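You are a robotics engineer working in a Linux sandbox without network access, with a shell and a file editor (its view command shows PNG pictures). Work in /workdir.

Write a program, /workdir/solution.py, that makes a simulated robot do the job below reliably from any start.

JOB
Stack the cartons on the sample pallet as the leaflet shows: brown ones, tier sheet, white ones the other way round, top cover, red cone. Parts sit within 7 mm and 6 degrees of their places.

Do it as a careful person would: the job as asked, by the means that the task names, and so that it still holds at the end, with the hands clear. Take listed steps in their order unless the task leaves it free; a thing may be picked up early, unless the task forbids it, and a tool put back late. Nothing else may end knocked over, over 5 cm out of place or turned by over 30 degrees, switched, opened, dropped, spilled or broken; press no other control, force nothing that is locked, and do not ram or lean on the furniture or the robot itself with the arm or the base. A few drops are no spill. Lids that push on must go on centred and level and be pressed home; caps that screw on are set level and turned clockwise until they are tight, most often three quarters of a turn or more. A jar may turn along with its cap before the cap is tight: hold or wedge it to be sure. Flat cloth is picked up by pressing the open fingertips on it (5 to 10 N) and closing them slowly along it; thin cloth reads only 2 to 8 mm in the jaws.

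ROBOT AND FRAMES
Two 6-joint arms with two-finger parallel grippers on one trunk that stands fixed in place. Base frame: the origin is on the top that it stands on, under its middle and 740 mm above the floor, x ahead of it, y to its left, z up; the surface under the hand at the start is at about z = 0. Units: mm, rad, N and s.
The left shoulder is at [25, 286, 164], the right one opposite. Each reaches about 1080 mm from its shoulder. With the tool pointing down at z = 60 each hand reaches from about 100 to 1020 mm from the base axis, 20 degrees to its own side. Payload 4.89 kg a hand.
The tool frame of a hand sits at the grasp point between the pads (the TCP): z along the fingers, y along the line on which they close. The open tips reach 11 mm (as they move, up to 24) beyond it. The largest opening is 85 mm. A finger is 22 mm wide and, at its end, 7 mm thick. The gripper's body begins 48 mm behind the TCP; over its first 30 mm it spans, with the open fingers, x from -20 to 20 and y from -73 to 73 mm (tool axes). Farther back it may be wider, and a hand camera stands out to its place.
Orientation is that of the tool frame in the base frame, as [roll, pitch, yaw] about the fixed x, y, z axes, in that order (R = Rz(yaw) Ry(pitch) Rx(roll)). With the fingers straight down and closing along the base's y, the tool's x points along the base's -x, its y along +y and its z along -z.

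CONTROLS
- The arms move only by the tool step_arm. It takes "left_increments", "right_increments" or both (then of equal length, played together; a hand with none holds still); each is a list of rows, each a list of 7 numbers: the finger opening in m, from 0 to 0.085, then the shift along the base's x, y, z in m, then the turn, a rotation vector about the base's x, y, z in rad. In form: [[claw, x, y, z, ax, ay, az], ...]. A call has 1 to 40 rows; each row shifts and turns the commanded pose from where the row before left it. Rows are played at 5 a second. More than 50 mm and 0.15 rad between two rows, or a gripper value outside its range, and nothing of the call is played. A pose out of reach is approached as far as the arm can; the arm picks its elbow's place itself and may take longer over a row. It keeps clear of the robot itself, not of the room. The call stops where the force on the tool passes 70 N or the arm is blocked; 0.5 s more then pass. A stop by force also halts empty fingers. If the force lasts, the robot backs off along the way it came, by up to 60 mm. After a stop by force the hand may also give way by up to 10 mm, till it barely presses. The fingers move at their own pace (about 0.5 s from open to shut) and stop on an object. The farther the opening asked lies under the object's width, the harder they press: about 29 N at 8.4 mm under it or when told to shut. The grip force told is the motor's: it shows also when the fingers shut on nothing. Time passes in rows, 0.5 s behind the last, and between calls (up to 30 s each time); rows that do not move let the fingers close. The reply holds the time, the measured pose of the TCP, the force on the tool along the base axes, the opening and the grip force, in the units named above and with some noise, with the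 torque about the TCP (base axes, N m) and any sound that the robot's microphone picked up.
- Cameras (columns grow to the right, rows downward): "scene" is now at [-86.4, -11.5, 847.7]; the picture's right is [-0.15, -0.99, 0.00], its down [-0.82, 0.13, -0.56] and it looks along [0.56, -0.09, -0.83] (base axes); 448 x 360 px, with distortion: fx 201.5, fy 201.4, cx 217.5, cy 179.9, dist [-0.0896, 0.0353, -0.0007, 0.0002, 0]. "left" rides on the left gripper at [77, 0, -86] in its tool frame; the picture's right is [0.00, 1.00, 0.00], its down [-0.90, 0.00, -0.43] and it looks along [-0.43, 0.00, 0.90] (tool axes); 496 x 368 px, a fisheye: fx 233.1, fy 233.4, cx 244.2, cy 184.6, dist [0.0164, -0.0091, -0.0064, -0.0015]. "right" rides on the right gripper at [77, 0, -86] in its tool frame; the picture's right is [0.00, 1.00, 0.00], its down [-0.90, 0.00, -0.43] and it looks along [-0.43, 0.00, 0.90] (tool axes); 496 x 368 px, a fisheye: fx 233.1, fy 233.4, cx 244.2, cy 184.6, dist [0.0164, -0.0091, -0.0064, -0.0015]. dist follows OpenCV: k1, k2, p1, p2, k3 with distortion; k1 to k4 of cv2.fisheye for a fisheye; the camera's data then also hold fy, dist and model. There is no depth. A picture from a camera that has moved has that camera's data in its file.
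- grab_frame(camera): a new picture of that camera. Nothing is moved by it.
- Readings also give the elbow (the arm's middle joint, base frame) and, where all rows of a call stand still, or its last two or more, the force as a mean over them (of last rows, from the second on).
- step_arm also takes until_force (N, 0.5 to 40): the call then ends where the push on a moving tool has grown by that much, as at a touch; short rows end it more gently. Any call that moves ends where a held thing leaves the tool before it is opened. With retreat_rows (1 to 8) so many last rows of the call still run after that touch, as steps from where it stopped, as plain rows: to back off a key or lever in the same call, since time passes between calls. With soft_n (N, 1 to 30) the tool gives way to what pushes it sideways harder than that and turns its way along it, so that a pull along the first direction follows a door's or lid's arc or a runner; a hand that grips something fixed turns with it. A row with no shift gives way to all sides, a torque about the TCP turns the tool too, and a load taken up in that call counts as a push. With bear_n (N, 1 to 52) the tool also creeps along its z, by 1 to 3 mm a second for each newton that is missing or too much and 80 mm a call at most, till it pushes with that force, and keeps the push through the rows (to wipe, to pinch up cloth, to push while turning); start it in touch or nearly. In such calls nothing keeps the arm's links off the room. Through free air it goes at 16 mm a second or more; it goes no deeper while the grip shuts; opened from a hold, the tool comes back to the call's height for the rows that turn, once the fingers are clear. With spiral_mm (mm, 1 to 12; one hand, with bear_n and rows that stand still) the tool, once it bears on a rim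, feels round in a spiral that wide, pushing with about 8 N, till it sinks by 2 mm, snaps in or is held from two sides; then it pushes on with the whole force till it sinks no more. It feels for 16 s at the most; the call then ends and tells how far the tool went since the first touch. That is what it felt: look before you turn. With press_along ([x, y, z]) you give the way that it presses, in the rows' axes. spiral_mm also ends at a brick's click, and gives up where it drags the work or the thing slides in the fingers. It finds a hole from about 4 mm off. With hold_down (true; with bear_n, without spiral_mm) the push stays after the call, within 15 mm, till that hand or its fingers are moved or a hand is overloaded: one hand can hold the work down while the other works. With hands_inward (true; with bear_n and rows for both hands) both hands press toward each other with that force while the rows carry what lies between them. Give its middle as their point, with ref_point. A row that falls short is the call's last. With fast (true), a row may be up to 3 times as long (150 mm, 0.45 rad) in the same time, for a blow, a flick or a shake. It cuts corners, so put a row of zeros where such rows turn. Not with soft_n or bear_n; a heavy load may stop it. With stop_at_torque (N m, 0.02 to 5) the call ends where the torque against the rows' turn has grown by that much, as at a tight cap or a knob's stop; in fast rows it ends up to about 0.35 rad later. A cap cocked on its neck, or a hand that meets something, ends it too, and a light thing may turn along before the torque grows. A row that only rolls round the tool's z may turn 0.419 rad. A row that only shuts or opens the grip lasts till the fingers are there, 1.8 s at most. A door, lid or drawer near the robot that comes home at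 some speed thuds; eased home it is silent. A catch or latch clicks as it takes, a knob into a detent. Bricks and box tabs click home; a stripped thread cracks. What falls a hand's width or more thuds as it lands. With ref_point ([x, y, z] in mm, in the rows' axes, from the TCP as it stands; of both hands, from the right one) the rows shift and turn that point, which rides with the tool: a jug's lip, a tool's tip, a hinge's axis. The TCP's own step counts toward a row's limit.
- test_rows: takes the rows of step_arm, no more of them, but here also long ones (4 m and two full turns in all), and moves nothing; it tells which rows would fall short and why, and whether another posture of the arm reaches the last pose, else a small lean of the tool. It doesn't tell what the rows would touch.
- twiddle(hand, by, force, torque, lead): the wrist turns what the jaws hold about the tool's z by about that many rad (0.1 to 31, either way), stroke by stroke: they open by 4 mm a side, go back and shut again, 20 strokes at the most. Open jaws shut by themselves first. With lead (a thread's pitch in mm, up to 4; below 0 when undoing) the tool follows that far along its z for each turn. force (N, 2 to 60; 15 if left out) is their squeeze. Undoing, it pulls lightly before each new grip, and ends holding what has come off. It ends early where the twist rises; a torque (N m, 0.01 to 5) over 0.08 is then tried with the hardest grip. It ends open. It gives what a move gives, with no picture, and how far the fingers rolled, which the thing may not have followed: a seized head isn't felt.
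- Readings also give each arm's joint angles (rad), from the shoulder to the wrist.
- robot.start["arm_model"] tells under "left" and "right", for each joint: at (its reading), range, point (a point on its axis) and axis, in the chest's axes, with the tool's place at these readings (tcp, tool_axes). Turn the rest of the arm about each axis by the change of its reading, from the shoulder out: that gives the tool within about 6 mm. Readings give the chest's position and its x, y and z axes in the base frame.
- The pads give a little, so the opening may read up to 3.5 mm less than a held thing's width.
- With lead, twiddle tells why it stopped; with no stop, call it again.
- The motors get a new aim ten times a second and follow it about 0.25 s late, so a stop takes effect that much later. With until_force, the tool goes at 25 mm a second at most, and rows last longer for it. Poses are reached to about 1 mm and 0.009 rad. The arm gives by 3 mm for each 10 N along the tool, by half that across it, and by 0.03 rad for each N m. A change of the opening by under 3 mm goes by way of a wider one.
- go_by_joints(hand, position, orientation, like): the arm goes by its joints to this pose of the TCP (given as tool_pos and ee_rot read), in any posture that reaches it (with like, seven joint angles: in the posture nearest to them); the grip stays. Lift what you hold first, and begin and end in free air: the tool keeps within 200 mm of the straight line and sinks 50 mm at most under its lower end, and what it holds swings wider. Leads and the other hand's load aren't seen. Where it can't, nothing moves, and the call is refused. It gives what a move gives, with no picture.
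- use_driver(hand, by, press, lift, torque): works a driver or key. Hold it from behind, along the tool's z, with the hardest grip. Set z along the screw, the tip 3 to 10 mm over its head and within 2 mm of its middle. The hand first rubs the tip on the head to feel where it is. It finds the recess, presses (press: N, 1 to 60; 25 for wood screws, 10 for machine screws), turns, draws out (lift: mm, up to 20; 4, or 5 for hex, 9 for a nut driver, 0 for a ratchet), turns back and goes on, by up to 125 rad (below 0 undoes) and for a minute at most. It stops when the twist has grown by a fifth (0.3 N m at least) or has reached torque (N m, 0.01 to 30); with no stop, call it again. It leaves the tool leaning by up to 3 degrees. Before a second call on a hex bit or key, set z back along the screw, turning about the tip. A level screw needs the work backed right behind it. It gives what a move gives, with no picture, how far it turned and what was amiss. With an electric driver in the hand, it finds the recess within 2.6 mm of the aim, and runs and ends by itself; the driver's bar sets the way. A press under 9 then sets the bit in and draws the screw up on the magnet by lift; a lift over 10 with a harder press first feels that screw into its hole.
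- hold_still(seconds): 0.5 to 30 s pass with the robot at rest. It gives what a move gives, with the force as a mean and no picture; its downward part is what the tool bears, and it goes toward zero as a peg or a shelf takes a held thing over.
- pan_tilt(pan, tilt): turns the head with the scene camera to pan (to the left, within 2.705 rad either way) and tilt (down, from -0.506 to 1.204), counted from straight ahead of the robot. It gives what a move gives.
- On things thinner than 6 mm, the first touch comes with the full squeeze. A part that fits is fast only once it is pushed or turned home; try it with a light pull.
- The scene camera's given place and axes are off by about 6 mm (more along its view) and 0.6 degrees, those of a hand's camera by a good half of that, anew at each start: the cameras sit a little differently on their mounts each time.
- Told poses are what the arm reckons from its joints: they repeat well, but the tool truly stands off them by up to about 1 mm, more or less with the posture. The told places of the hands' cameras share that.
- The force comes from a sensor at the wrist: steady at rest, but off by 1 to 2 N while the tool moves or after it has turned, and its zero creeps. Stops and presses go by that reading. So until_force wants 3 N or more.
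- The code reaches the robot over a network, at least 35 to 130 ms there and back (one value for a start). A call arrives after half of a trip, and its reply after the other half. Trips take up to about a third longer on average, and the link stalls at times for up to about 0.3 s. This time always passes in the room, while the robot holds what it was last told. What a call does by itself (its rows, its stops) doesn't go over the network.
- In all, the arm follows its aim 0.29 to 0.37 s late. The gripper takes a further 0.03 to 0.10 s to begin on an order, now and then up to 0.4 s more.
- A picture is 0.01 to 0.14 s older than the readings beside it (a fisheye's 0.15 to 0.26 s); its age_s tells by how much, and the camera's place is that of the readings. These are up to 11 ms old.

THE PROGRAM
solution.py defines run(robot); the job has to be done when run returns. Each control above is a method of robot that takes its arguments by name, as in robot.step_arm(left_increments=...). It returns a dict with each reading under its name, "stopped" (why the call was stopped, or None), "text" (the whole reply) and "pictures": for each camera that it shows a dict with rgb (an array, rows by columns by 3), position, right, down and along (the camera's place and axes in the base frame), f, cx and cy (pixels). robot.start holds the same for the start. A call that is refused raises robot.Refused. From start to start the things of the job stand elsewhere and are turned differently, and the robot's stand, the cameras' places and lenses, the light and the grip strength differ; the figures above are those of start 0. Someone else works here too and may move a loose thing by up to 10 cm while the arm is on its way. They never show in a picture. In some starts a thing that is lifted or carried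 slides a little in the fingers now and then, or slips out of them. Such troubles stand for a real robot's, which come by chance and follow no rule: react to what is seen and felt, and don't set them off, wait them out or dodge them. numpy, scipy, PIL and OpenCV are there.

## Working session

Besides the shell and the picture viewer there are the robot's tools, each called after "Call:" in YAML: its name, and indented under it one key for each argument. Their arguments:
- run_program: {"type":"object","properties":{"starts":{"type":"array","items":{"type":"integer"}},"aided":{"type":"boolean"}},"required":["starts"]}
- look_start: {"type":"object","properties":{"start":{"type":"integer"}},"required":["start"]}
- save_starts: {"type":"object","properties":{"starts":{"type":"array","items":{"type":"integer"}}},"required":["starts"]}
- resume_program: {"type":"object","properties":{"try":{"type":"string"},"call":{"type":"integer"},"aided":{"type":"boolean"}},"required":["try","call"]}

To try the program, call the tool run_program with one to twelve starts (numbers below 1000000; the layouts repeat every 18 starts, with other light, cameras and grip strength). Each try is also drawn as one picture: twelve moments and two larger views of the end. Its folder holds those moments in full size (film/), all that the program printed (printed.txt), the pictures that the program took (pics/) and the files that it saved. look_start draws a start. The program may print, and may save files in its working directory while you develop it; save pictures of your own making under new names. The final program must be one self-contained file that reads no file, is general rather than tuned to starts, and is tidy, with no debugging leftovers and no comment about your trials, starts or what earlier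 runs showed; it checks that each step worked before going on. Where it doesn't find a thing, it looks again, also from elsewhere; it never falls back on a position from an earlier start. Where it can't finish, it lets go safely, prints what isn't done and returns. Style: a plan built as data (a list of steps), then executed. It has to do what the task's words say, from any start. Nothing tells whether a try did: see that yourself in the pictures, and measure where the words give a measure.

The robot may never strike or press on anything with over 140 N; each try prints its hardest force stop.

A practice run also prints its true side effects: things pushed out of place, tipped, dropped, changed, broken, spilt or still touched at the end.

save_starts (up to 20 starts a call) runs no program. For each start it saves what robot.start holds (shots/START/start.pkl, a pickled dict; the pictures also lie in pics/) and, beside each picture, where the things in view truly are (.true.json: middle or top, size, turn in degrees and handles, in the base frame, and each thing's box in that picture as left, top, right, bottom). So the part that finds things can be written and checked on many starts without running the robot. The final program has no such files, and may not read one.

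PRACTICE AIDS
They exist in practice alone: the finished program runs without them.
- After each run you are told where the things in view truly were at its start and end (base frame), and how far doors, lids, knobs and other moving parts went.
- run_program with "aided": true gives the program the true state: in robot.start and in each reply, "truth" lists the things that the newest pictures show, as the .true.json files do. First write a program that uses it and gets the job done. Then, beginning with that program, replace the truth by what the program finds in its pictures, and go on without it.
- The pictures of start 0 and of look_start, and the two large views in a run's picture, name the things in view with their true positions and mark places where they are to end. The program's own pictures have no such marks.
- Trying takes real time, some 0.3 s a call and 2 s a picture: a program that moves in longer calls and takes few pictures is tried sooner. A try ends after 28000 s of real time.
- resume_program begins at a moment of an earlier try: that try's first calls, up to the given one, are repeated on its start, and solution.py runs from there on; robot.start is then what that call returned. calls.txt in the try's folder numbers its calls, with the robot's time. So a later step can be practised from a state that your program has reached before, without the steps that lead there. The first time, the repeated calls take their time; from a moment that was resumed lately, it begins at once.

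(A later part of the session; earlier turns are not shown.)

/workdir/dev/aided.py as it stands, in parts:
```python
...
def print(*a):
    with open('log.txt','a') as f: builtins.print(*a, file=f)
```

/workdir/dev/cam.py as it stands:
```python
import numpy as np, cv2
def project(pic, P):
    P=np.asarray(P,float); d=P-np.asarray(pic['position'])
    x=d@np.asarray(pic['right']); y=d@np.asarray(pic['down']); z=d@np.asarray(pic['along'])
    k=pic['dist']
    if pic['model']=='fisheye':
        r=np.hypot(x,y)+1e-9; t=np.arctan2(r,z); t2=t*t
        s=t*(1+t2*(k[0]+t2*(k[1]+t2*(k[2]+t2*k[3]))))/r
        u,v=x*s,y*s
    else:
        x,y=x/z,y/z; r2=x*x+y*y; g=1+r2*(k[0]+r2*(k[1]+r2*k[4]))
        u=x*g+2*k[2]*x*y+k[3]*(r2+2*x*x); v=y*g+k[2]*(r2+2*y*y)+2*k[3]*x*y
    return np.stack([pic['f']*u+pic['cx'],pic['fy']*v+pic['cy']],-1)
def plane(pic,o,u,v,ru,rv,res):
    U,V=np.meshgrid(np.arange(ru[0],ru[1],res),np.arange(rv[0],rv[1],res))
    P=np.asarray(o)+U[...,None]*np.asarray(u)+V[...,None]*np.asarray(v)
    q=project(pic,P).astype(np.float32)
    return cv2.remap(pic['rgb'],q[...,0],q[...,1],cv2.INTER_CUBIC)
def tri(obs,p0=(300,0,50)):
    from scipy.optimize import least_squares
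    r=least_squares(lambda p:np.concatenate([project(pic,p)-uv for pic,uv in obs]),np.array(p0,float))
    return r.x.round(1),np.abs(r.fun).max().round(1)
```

Call:
run_program:
  starts: [48,49,50,51,52,53]
  aided: true

```text
start 48: the program ran to its end; ended at 28 s after 19 calls; force stops 0; side effects: none; picture: runs/013_start48/film.png
truly, at the start (base frame, mm): pourer carton middle [689.0, -231.0, 28.0], turned -170.0 degrees; pourer carton middle [677.0, -121.0, 28.0], turned 81.0 degrees; pourer carton middle [666.0, -361.0, 28.0], turned -92.0 degrees; pourer carton middle [669.0, 96.0, 28.0], turned 173.0 degrees; seal carton middle [644.0, 215.0, 28.0], turned -172.0 degrees; seal carton middle [643.0, -467.0, 28.0], turned 171.0 degrees; seal carton middle [678.0, -7.0, 28.0], turned -15.0 degrees; seal carton middle [473.0, -551.0, 28.0], turned 21.0 degrees; small tier sheet middle [465.0, -385.0, 20.0], turned 90.0 degrees; top cover middle [398.0, 262.0, 12.0], turned 41.0 degrees; warning cone middle [646.0, 318.0, 35.0], turned 10.0 degrees; sample pallet middle [520.0, -150.0, 18.0], turned 90.0 degrees; leaflet middle [191.0, -144.0, 133.0], turned 89.0 degrees
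truly, at the end (base frame, mm): pourer carton middle [689.0, -231.0, 28.0], turned -170.0 degrees; pourer carton middle [677.0, -121.0, 28.0], turned 81.0 degrees; pourer carton middle [666.0, -361.0, 28.0], turned -92.0 degrees; pourer carton middle [669.0, 96.0, 28.0], turned 173.0 degrees; seal carton middle [644.0, 215.0, 28.0], turned -172.0 degrees; seal carton middle [643.0, -467.0, 28.0], turned 171.0 degrees; seal carton middle [678.0, -7.0, 28.0], turned -15.0 degrees; seal carton middle [473.0, -551.0, 28.0], turned 21.0 degrees; small tier sheet middle [465.0, -385.0, 20.0], turned 90.0 degrees; top cover middle [398.0, 262.0, 12.0], turned 41.0 degrees; warning cone middle [646.0, 318.0, 35.0], turned 10.0 degrees; sample pallet middle [520.0, -150.0, 18.0], turned 90.0 degrees; leaflet middle [191.0, -144.0, 133.0], turned 89.0 degrees

start 49: the program ran to its end; ended at 29 s after 19 calls; force stops 0; side effects: none; picture: runs/013_start49/film.png
truly, at the start (base frame, mm): pourer carton middle [691.0, -267.0, 28.0], turned -97.0 degrees; pourer carton middle [687.0, -74.0, 28.0], turned 81.0 degrees; pourer carton middle [454.0, -552.0, 28.0], turned 37.0 degrees; pourer carton middle [653.0, 100.0, 28.0], turned -104.0 degrees; seal carton middle [571.0, 403.0, 28.0], turned -15.0 degrees; seal carton middle [645.0, -467.0, 28.0], turned -169.0 degrees; seal carton middle [649.0, 268.0, 28.0], turned 157.0 degrees; seal carton middle [631.0, -606.0, 28.0], turned -25.0 degrees; small tier sheet middle [465.0, -385.0, 20.0], turned 90.0 degrees; top cover middle [462.0, 77.0, 12.0], turned 25.0 degrees; warning cone middle [370.0, 331.0, 35.0], turned -95.0 degrees; sample pallet middle [520.0, -150.0, 18.0], turned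 90.0 degrees; leaflet middle [193.0, -82.0, 133.0], turned 84.0 degrees
truly, at the end (base frame, mm): pourer carton middle [691.0, -267.0, 28.0], turned -97.0 degrees; pourer carton middle [687.0, -74.0, 28.0], turned 81.0 degrees; pourer carton middle [454.0, -552.0, 28.0], turned 37.0 degrees; pourer carton middle [653.0, 100.0, 28.0], turned -104.0 degrees; seal carton middle [571.0, 403.0, 28.0], turned -15.0 degrees; seal carton middle [645.0, -467.0, 28.0], turned -169.0 degrees; seal carton middle [649.0, 268.0, 28.0], turned 157.0 degrees; seal carton middle [631.0, -606.0, 28.0], turned -25.0 degrees; small tier sheet middle [465.0, -385.0, 20.0], turned 90.0 degrees; top cover middle [462.0, 77.0, 12.0], turned 25.0 degrees; warning cone middle [370.0, 331.0, 35.0], turned -95.0 degrees; sample pallet middle [520.0, -150.0, 18.0], turned 90.0 degrees; leaflet middle [193.0, -82.0, 133.0], turned 84.0 degrees

start 50: the program ran to its end; ended at 29 s after 19 calls; force stops 0; side effects: none; picture: runs/013_start50/film.png
truly, at the start (base frame, mm): pourer carton middle [637.0, -296.0, 28.0], turned -178.0 degrees; pourer carton middle [610.0, 30.0, 28.0], turned -94.0 degrees; pourer carton middle [628.0, -649.0, 28.0], turned 155.0 degrees; pourer carton middle [667.0, -153.0, 28.0], turned -93.0 degrees; seal carton middle [655.0, 138.0, 28.0], turned 170.0 degrees; seal carton middle [629.0, -419.0, 28.0], turned 136.0 degrees; seal carton middle [558.0, 322.0, 28.0], turned 3.0 degrees; seal carton middle [512.0, -595.0, 28.0], turned -91.0 degrees; small tier sheet middle [465.0, -385.0, 20.0], turned 90.0 degrees; top cover middle [454.0, 75.0, 12.0], turned -171.0 degrees; warning cone middle [664.0, 246.0, 35.0],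 turned 9.0 degrees; leaflet middle [199.0, -164.0, 133.0], turned 91.0 degrees; sample pallet middle [520.0, -150.0, 18.0], turned 90.0 degrees
truly, at the end (base frame, mm): pourer carton middle [637.0, -296.0, 28.0], turned -178.0 degrees; pourer carton middle [610.0, 30.0, 28.0], turned -94.0 degrees; pourer carton middle [628.0, -649.0, 28.0], turned 155.0 degrees; pourer carton middle [667.0, -153.0, 28.0], turned -93.0 degrees; seal carton middle [655.0, 138.0, 28.0], turned 170.0 degrees; seal carton middle [629.0, -419.0, 28.0], turned 136.0 degrees; seal carton middle [558.0, 322.0, 28.0], turned 3.0 degrees; seal carton middle [512.0, -595.0, 28.0], turned -91.0 degrees; small tier sheet middle [465.0, -385.0, 20.0], turned 90.0 degrees; top cover middle [454.0, 75.0, 12.0], turned -171.0 degrees; warning cone middle [664.0, 246.0, 35.0], turned 9.0 degrees; sample pallet middle [520.0, -150.0, 18.0], turned 90.0 degrees; leaflet middle [199.0, -164.0, 133.0], turned 91.0 degrees

start 51: the program ran to its end; ended at 28 s after 19 calls; force stops 0; side effects: none; picture: runs/013_start51/film.png
truly, at the start (base frame, mm): pourer carton middle [681.0, -271.0, 28.0], turned 107.0 degrees; pourer carton middle [675.0, -124.0, 28.0], turned 101.0 degrees; pourer carton middle [660.0, -402.0, 28.0], turned -170.0 degrees; pourer carton middle [687.0, 272.0, 28.0], turned -2.0 degrees; seal carton middle [624.0, 182.0, 28.0], turned 178.0 degrees; seal carton middle [662.0, -613.0, 28.0], turned 95.0 degrees; seal carton middle [574.0, 380.0, 28.0], turned -70.0 degrees; seal carton middle [410.0, -625.0, 28.0], turned -111.0 degrees; small tier sheet middle [465.0, -385.0, 20.0], turned 90.0 degrees; top cover middle [465.0, 85.0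, 12.0], turned 90.0 degrees; warning cone middle [440.0, 291.0, 35.0], turned -76.0 degrees; sample pallet middle [520.0, -150.0, 18.0], turned 90.0 degrees; leaflet middle [248.0, -91.0, 133.0], turned 88.0 degrees
truly, at the end (base frame, mm): pourer carton middle [681.0, -271.0, 28.0], turned 107.0 degrees; pourer carton middle [675.0, -124.0, 28.0], turned 101.0 degrees; pourer carton middle [660.0, -402.0, 28.0], turned -170.0 degrees; pourer carton middle [687.0, 272.0, 28.0], turned -2.0 degrees; seal carton middle [624.0, 182.0, 28.0], turned 178.0 degrees; seal carton middle [662.0, -613.0, 28.0], turned 95.0 degrees; seal carton middle [574.0, 380.0, 28.0], turned -70.0 degrees; seal carton middle [410.0, -625.0, 28.0], turned -111.0 degrees; small tier sheet middle [465.0, -385.0, 20.0], turned 90.0 degrees; top cover middle [465.0, 85.0, 12.0], turned 90.0 degrees; warning cone middle [440.0, 291.0, 35.0], turned -76.0 degrees; sample pallet middle [520.0, -150.0, 18.0], turned 90.0 degrees; leaflet middle [248.0, -91.0, 133.0], turned 88.0 degrees

start 52: the program ran to its end; ended at 28 s after 19 calls; force stops 0; side effects: none; picture: runs/013_start52/film.png
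truly, at the start (base frame, mm): pourer carton middle [619.0, -319.0, 28.0], turned -179.0 degrees; pourer carton middle [716.0, -195.0, 28.0], turned -95.0 degrees; pourer carton middle [662.0, -388.0, 28.0], turned -177.0 degrees; pourer carton middle [674.0, -20.0, 28.0], turned 66.0 degrees; seal carton middle [649.0, 194.0, 28.0], turned -178.0 degrees; seal carton middle [699.0, -491.0, 28.0], turned 88.0 degrees; seal carton middle [594.0, 285.0, 28.0], turned -6.0 degrees; seal carton middle [475.0, -546.0, 28.0], turned -36.0 degrees; small tier sheet middle [465.0, -385.0, 20.0], turned 90.0 degrees; top cover middle [460.0, 112.0, 12.0], turned 27.0 degrees; warning cone middle [639.0, 95.0, 35.0], turned -106.0 degrees; leaflet middle [195.0, -140.0, 133.0], turned 88.0 degrees; sample pallet middle [520.0, -150.0, 18.0], turned 90.0 degrees
truly, at the end (base frame, mm): pourer carton middle [619.0, -319.0, 28.0], turned -179.0 degrees; pourer carton middle [716.0, -195.0, 28.0], turned -95.0 degrees; pourer carton middle [662.0, -388.0, 28.0], turned -177.0 degrees; pourer carton middle [674.0, -20.0, 28.0], turned 66.0 degrees; seal carton middle [649.0, 194.0, 28.0], turned -178.0 degrees; seal carton middle [699.0, -491.0, 28.0], turned 88.0 degrees; seal carton middle [594.0, 285.0, 28.0], turned -6.0 degrees; seal carton middle [475.0, -546.0, 28.0], turned -36.0 degrees; small tier sheet middle [465.0, -385.0, 20.0], turned 90.0 degrees; top cover middle [460.0, 112.0, 12.0], turned 27.0 degrees; warning cone middle [639.0, 95.0, 35.0], turned -106.0 degrees; sample pallet middle [520.0, -150.0, 18.0], turned 90.0 degrees; leaflet middle [195.0, -140.0, 133.0], turned 88.0 degrees

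start 53: the program ran to its end; ended at 30 s after 19 calls; force stops 0; side effects: none; picture: runs/013_start53/film.png
truly, at the start (base frame, mm): pourer carton middle [655.0, -330.0, 28.0], turned -63.0 degrees; pourer carton middle [666.0, 49.0, 28.0], turned -165.0 degrees; pourer carton middle [469.0, -611.0, 28.0], turned -46.0 degrees; pourer carton middle [672.0, -69.0, 28.0], turned -94.0 degrees; seal carton middle [649.0, 378.0, 28.0], turned -161.0 degrees; seal carton middle [652.0, -503.0, 28.0], turned -172.0 degrees; seal carton middle [658.0, 208.0, 28.0], turned -59.0 degrees; seal carton middle [682.0, -601.0, 28.0], turned 175.0 degrees; small tier sheet middle [465.0, -385.0, 20.0], turned 90.0 degrees; top cover middle [480.0, 81.0, 12.0], turned 179.0 degrees; warning cone middle [434.0, 243.0, 35.0], turned -52.0 degrees; sample pallet middle [520.0, -150.0, 18.0], turned 90.0 degrees; leaflet middle [238.0, -53.0, 133.0], turned 91.0 degrees
truly, at the end (base frame, mm): pourer carton middle [655.0, -330.0, 28.0], turned -63.0 degrees; pourer carton middle [666.0, 49.0, 28.0], turned -165.0 degrees; pourer carton middle [469.0, -611.0, 28.0], turned -46.0 degrees; pourer carton middle [672.0, -69.0, 28.0], turned -94.0 degrees; seal carton middle [649.0, 378.0, 28.0], turned -161.0 degrees; seal carton middle [652.0, -503.0, 28.0], turned -172.0 degrees; seal carton middle [658.0, 208.0, 28.0], turned -59.0 degrees; seal carton middle [682.0, -601.0, 28.0], turned 175.0 degrees; small tier sheet middle [465.0, -385.0, 20.0], turned 90.0 degrees; top cover middle [480.0, 81.0, 12.0], turned 179.0 degrees; warning cone middle [434.0, 243.0, 35.0], turned -52.0 degrees; sample pallet middle [520.0, -150.0, 18.0], turned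 90.0 degrees; leaflet middle [238.0, -53.0, 133.0], turned 91.0 degrees
```

```bash
cd /workdir && cat > dev/leafall.py <<'E'
import pickle,glob,cv2,numpy as np,sys
sys.path.insert(0,'dev')
from cam import *
ims=[]
for f in sorted(glob.glob('runs/01[23]_start*/pics.pkl')):
    P=pickle.load(open(f,'rb')); L=[t for p in P for t in p['truth'] if t['name']=='leaflet'][0]
    a=np.radians(L['yaw']-90); n=np.array([np.cos(a),np.sin(a),0]); s=np.array([-n[1],n[0],0]); c=np.array(L['centre']); c[2]=0
    top=c-54*n+[0,0,264]; bot=c+95*n+[0,0,3]; v=(bot-top)/np.linalg.norm(bot-top)
    p=[p for p in P if p['tag']=='leaf2'][0]
    ims.append(plane(p,top,s,v,(-110,220),(35,175),0.55)[:,:,::-1])
cv2.imwrite('dev/t.png',np.vstack([np.hstack(ims[i:i+3]) for i in range(0,18,3)]))
E
python dev/leafall.py
```

```text
(no output)
```

View /workdir/dev/t.png

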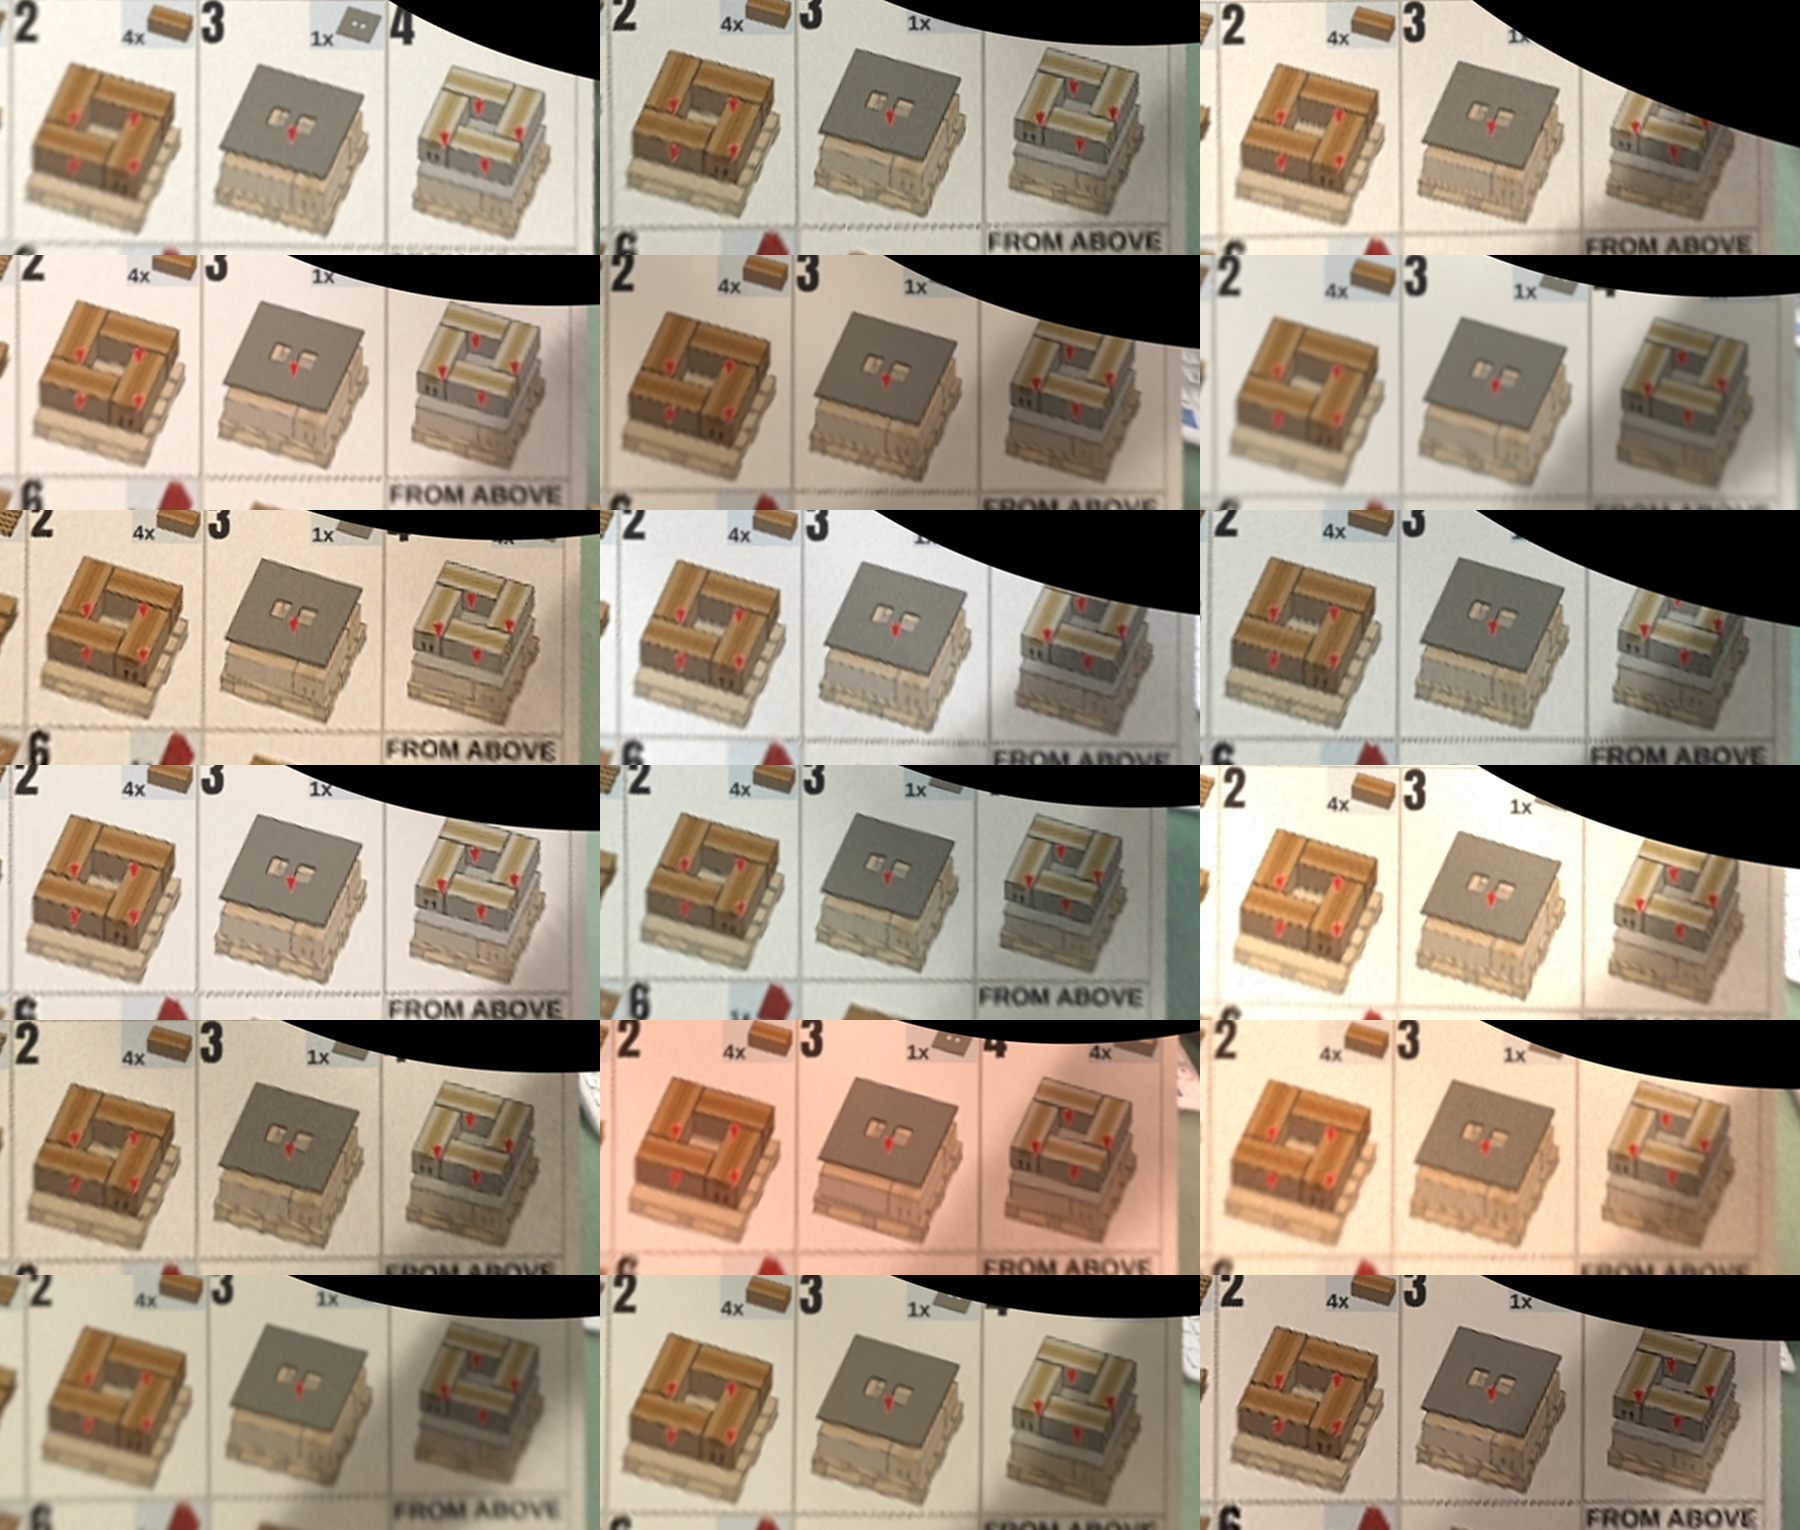

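```bash
cd /workdir && cat > dev/cast.py <<'E'
import pickle,glob,cv2,numpy as np,sys
sys.path.insert(0,'dev')
from cam import *
np.set_printoptions(linewidth=200,precision=2,suppress=True)
ims=[]
for f in sorted(glob.glob('runs/01[23]_start*/pics.pkl')):
    P=pickle.load(open(f,'rb')); out=[]
    for p in P:
        im=plane(p,[0,0,0],[1,0,0],[0,1,0],(330,730),(p['position'][1]-350,p['position'][1]+250),5).reshape(-1,3).astype(float)
        im=im[im.min(1)>30]; L=np.log(im)
        out.append([np.median(L[:,0]-L[:,1]),np.median(L[:,1]-L[:,2]),np.median(im[:,1])])
    out=np.array(out); l=np.array([p['cam']=='left' for p in P])
    print(f[14:16],'L',out[l].mean(0),out[l].std(0),'R',out[~l].mean(0))
    if f[14:16] in('49','41','36','47','42','51'): ims+= [P[2]['rgb'],P[4]['rgb'],P[6]['rgb']]
cv2.imwrite('dev/t.png',cv2.resize(np.vstack([np.hstack(ims[i:i+3]) for i in range(0,18,3)])[:,:,::-1],None,fx=0.8,fy=0.8,interpolation=cv2.INTER_AREA))
E
python dev/cast.py
```

```text
36 L [ -0.03   0.16 147.67] [0.08 0.02 9.59] R [ -0.01   0.17 145.  ]
37 L [ -0.05   0.18 132.  ] [0.08 0.02 5.91] R [ -0.09   0.2  142.  ]
38 L [ -0.02   0.18 161.22] [0.08 0.01 9.84] R [ -0.12   0.15 147.  ]
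39 L [ -0.03   0.16 144.89] [0.07 0.01 5.99] R [ -0.12   0.14 160.  ]
40 L [ -0.01   0.21 135.78] [ 0.08  0.01 10.86] R [ -0.08   0.21 141.5 ]
41 L [ -0.01   0.17 138.56] [0.07 0.04 7.97] R [ -0.07   0.18 141.5 ]
42 L [ -0.03   0.23 147.89] [ 0.05  0.01 12.87] R [ -0.09   0.22 155.  ]
43 L [ -0.08   0.12 159.33] [0.08 0.01 7.54] R [ -0.1    0.17 134.5 ]
44 L [ -0.07   0.15 133.  ] [ 0.08  0.01 13.18] R [ -0.12   0.17 130.  ]
45 L [ -0.01   0.16 145.56] [0.09 0.03 9.56] R [  0.01   0.12 169.5 ]
46 L [ -0.12   0.15 133.78] [0.06 0.01 9.78] R [ -0.03   0.15 122.  ]
47 L [  0.     0.22 188.11] [ 0.05  0.01 10.07] R [  0.05   0.25 147.5 ]
48 L [ -0.04   0.23 141.89] [0.06 0.01 7.8 ] R [  0.     0.24 114.5 ]
49 L [  0.15   0.26 145.89] [0.06 0.01 7.58] R [ -0.02   0.16 147.5 ]
50 L [  0.13   0.3  153.89] [ 0.07  0.03 12.89] R [  0.04   0.22 145.5 ]
51 L [ -0.01   0.24 135.44] [0.08 0.02 9.36] R [ -0.06   0.23 142.5 ]
52 L [ -0.01   0.24 139.22] [ 0.08  0.01 12.98] R [ -0.01   0.24 142.  ]
53 L [  0.01   0.21 128.  ] [0.08 0.01 6.7 ] R [ -0.14   0.17 132.5 ]
```

View /workdir/dev/t.png

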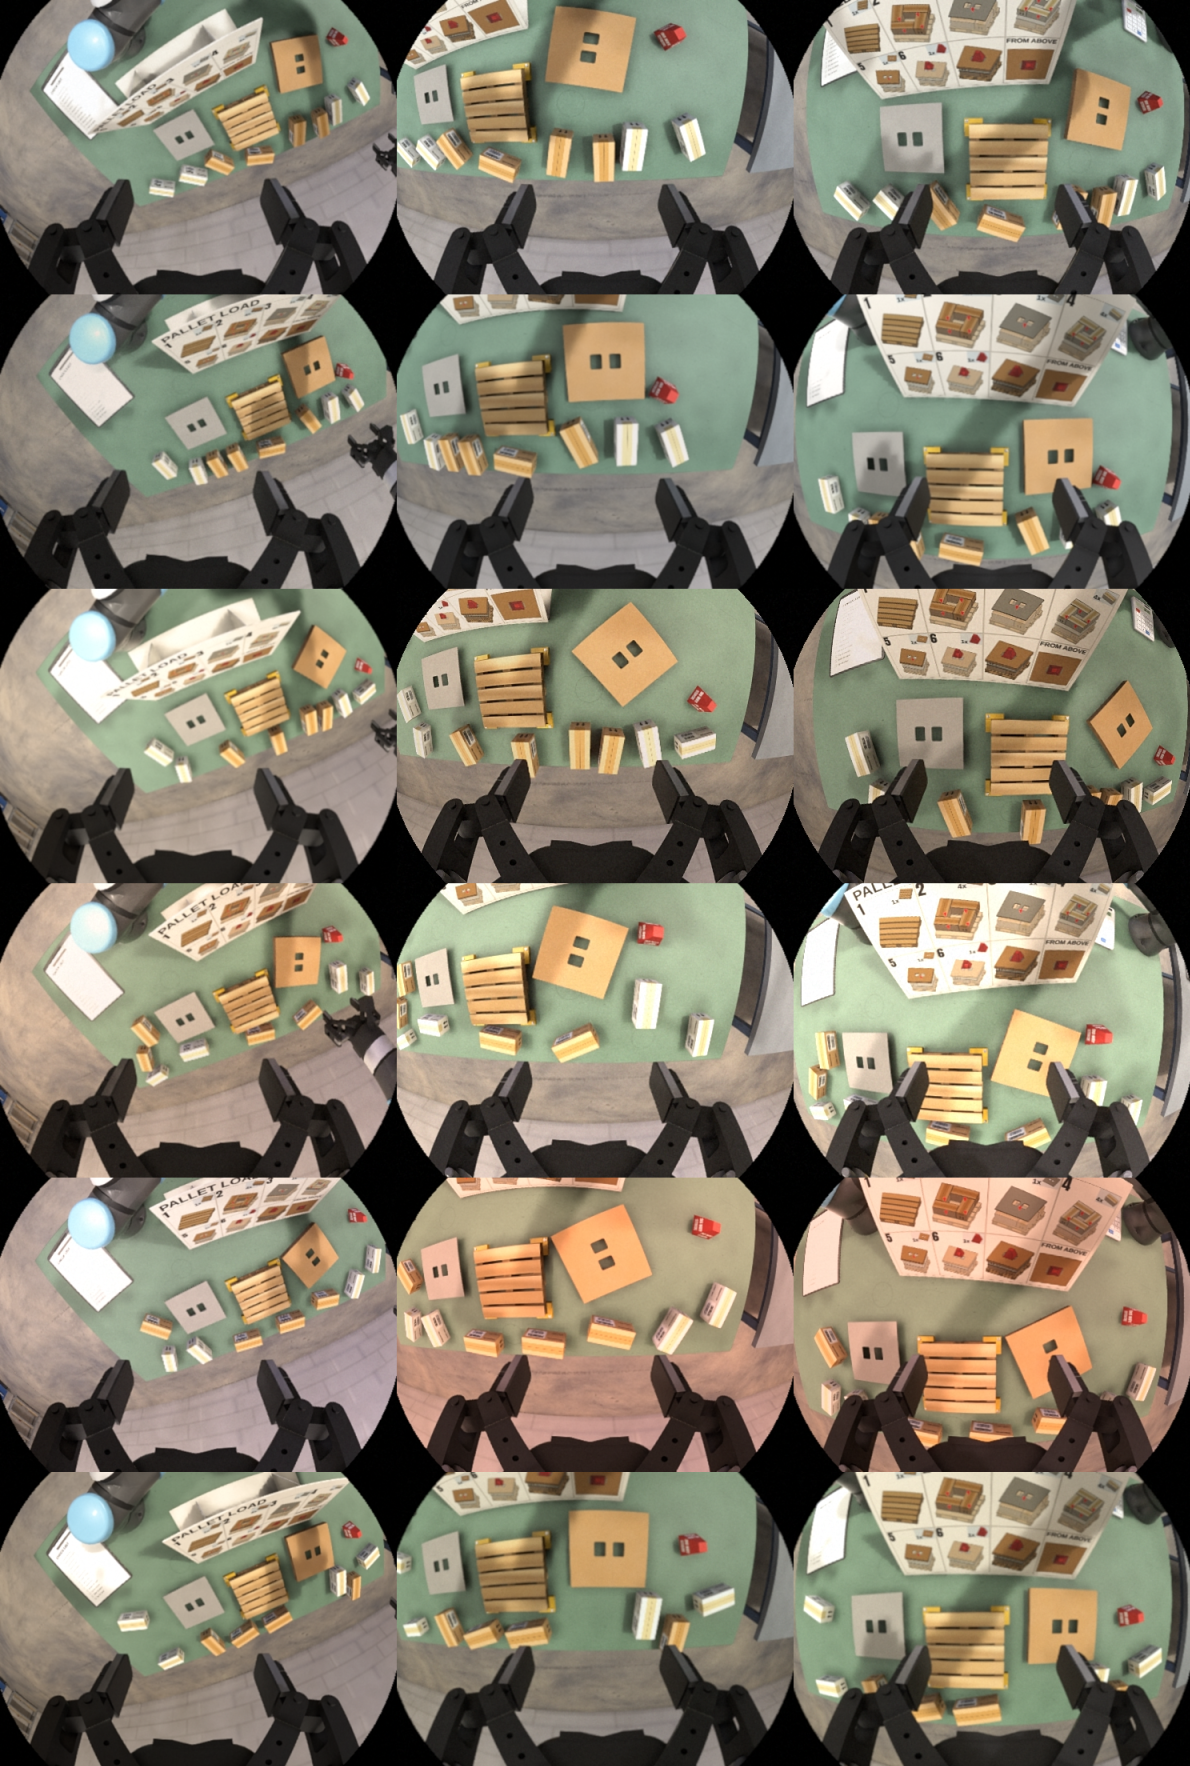

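```bash
cd /workdir && cat > dev/data.py <<'E'
import pickle,glob,numpy as np
from scipy.spatial.transform import Rotation
NAMES = {'pourer carton':'brown','seal carton':'white','small tier sheet':'sheet','top cover':'cover','warning cone':'cone','sample pallet':'pallet','leaflet':'leaflet'}
def tpose(t):
    k=NAMES[t['name']]; P=np.eye(4)
    P[:3,:3]=Rotation.from_euler('z',np.radians(t['yaw']-(90 if k in('leaflet','sheet','cover','pallet') else 0))).as_matrix()
    P[:3,3]=t['centre']; P[2,3]=np.mean(t['foot_top_z'])+(t['size'][2]/2 if k!='leaflet' else -t['size'][2]/2)
    return k,P
def truths(pics):
    T={}
    for p in pics:
        for t in p['truth']:
            if t['name'] in NAMES: T[(t['name'],tuple(t['centre']))]=tpose(t)
    return list(T.values())
def surveys():
    for f in sorted(glob.glob('/workdir/runs/01[23]_start*/pics.pkl')):
        yield int(f.split('start')[1].split('/')[0]),pickle.load(open(f,'rb'))
def fulls():
    for f in sorted(glob.glob('/workdir/runs/010_start*/pics.pkl')):
        yield int(f.split('start')[1].split('/')[0]),pickle.load(open(f,'rb'))
E
cat > dev/cast.py <<'E'
import cv2,numpy as np,sys,collections,itertools
sys.path.insert(0,'dev')
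from cam import *
from data import *
np.set_printoptions(linewidth=200,precision=2,suppress=True)
SP={'brown':[(x,y,0) for x in(-35,0,35) for y in(-18,18)],'white':[(x,y,0) for x in(-35,0,35) for y in(-18,18)],'sheet':[(x,y,0) for x in(-55,55) for y in(-55,55)],'cover':[(x,y,0) for x in(-55,55) for y in(-55,55)],'cone':[(0,0,0)],'pallet':[(x,y,0) for x in(-73,0,73) for y in(-55,55)]}
S=collections.defaultdict(list)
for n,P in itertools.chain(surveys(),fulls()):
    out=[]
    for p in P:
        im=cv2.GaussianBlur(p['rgb'].astype(np.float32),(0,0),0.8); L=np.log(im+8); C=np.dstack([L[...,0]-L[...,1],L[...,1]-L[...,2]])
        c=C[im[...,1]>70]; g=c[:,0]-0.7*np.minimum(c[:,1],0.2); lo,hi=np.percentile(g,[3,15]); m=np.median(c[(g>lo)&(g<hi)],0); out.append(m)
        for k,T in truths([p]):
            if k not in SP or p['tag'].split()[0] not in('survey','hover','near','calib'): continue
            if np.linalg.norm(T[:2,3]-p['hand'][:2,3])>(30 if p['tag'][0] in 'hn' else 220): continue
            for kk,sp in [(k,SP[k])]+([(k+' tape',[(x,y,0) for x in(-35,0,35) for y in(-5,5)])] if k in('brown','white') else []):
                q=project(p,np.array(sp)@T[:3,:3].T+T[:3,3]).round().astype(int)
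                if (q<0).any() or (q>=[496,215]).any(): continue
                S[kk].append(np.r_[np.median(C[q[:,1],q[:,0]],0)-m,n])
    out=np.array(out); l=np.array([p['cam']=='left' for p in P])
    print(n,'L',out[l].mean(0),np.ptp(out[l],axis=0),'R',out[~l].mean(0),np.ptp(out[~l],axis=0))
im=np.full((800,1200,3),255,np.uint8); cols=dict(zip(S,[(0,0,255),(0,160,0),(255,0,0),(0,160,255),(200,0,200),(0,0,0),(200,200,0),(120,120,120)]))
for i,(k,v) in enumerate(S.items()):
    v=np.array(v); print(k,len(v),np.percentile(v[:,0],[0,2,50,98,100]),np.percentile(v[:,1],[0,2,50,98,100]),np.percentile(v[:,0]+v[:,1],[0,2,50,98,100]))
E
python dev/cast.py
```

```text
36 L [-0.17  0.14] [0.01 0.01] R [-0.16  0.15] [0.01 0.  ]
37 L [-0.18  0.16] [0.01 0.01] R [-0.16  0.19] [0. 0.]
38 L [-0.15  0.16] [0.01 0.01] R [-0.17  0.13] [0. 0.]
39 L [-0.12  0.15] [0.01 0.01] R [-0.15  0.14] [0. 0.]
40 L [-0.13  0.19] [0.01 0.01] R [-0.13  0.2 ] [0. 0.]
41 L [-0.19  0.13] [0.01 0.01] R [-0.17  0.16] [0.01 0.  ]
42 L [-0.1   0.21] [0.01 0.01] R [-0.12  0.2 ] [0. 0.]
43 L [-0.19  0.1 ] [0.02 0.01] R [-0.14  0.15] [0.01 0.01]
44 L [-0.23  0.13] [0.01 0.01] R [-0.19  0.16] [0.01 0.  ]
45 L [-0.14  0.14] [0.01 0.01] R [-0.15  0.1 ] [0.01 0.  ]
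46 L [-0.22  0.14] [0.01 0.01] R [-0.15  0.14] [0.01 0.  ]
47 L [-0.1  0.2] [0.01 0.01] R [-0.07  0.22] [0.   0.01]
48 L [-0.13  0.21] [0.01 0.01] R [-0.13  0.23] [0. 0.]
49 L [0.06 0.23] [0.01 0.02] R [-0.09  0.15] [0.01 0.01]
50 L [-0.01  0.25] [0.01 0.01] R [-0.11  0.19] [0.   0.01]
51 L [-0.16  0.21] [0.   0.01] R [-0.13  0.21] [0. 0.]
52 L [-0.14  0.21] [0.01 0.01] R [-0.13  0.21] [0.01 0.  ]
53 L [-0.12  0.19] [0.01 0.01] R [-0.2   0.16] [0. 0.]
0 L [-0.12  0.2 ] [0.03 0.02] R [-0.15  0.17] [0.02 0.02]
11 L [-0.15  0.14] [0.02 0.01] R [-0.16  0.15] [0.02 0.02]
13 L [-0.18  0.17] [0.04 0.02] R [-0.15  0.19] [0.03 0.02]
3 L [-0.14  0.13] [0.03 0.01] R [-0.15  0.14] [0.02 0.02]
white 69 [0.01 0.06 0.15 0.2  0.23] [-0.23 -0.2  -0.13 -0.1  -0.09] [-0.21 -0.09  0.01  0.1   0.1 ]
white tape 76 [0.02 0.05 0.2  0.27 0.27] [-0.08 -0.04  0.08  0.12  0.13] [-0.01  0.05  0.28  0.39  0.39]
cone 40 [0.79 0.79 1.09 1.18 1.2 ] [-0.07 -0.06 -0.04 -0.02 -0.02] [0.75 0.75 1.05 1.14 1.15]
brown 108 [0.08 0.11 0.33 0.39 0.39] [0.05 0.09 0.15 0.19 0.2 ] [0.19 0.2  0.48 0.56 0.56]
brown tape 121 [0.23 0.26 0.41 0.45 0.46] [0.22 0.26 0.33 0.39 0.39] [0.49 0.56 0.74 0.82 0.82]
cover 29 [0.26 0.3  0.39 0.42 0.43] [0.17 0.19 0.21 0.23 0.23] [0.47 0.49 0.6  0.64 0.64]
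pallet 117 [0.14 0.21 0.35 0.4  0.42] [0.13 0.14 0.18 0.25 0.26] [0.27 0.37 0.53 0.65 0.66]
sheet 27 [0.19 0.19 0.2  0.21 0.21] [-0.11 -0.1  -0.09 -0.08 -0.08] [0.09 0.09 0.1  0.12 0.12]
```

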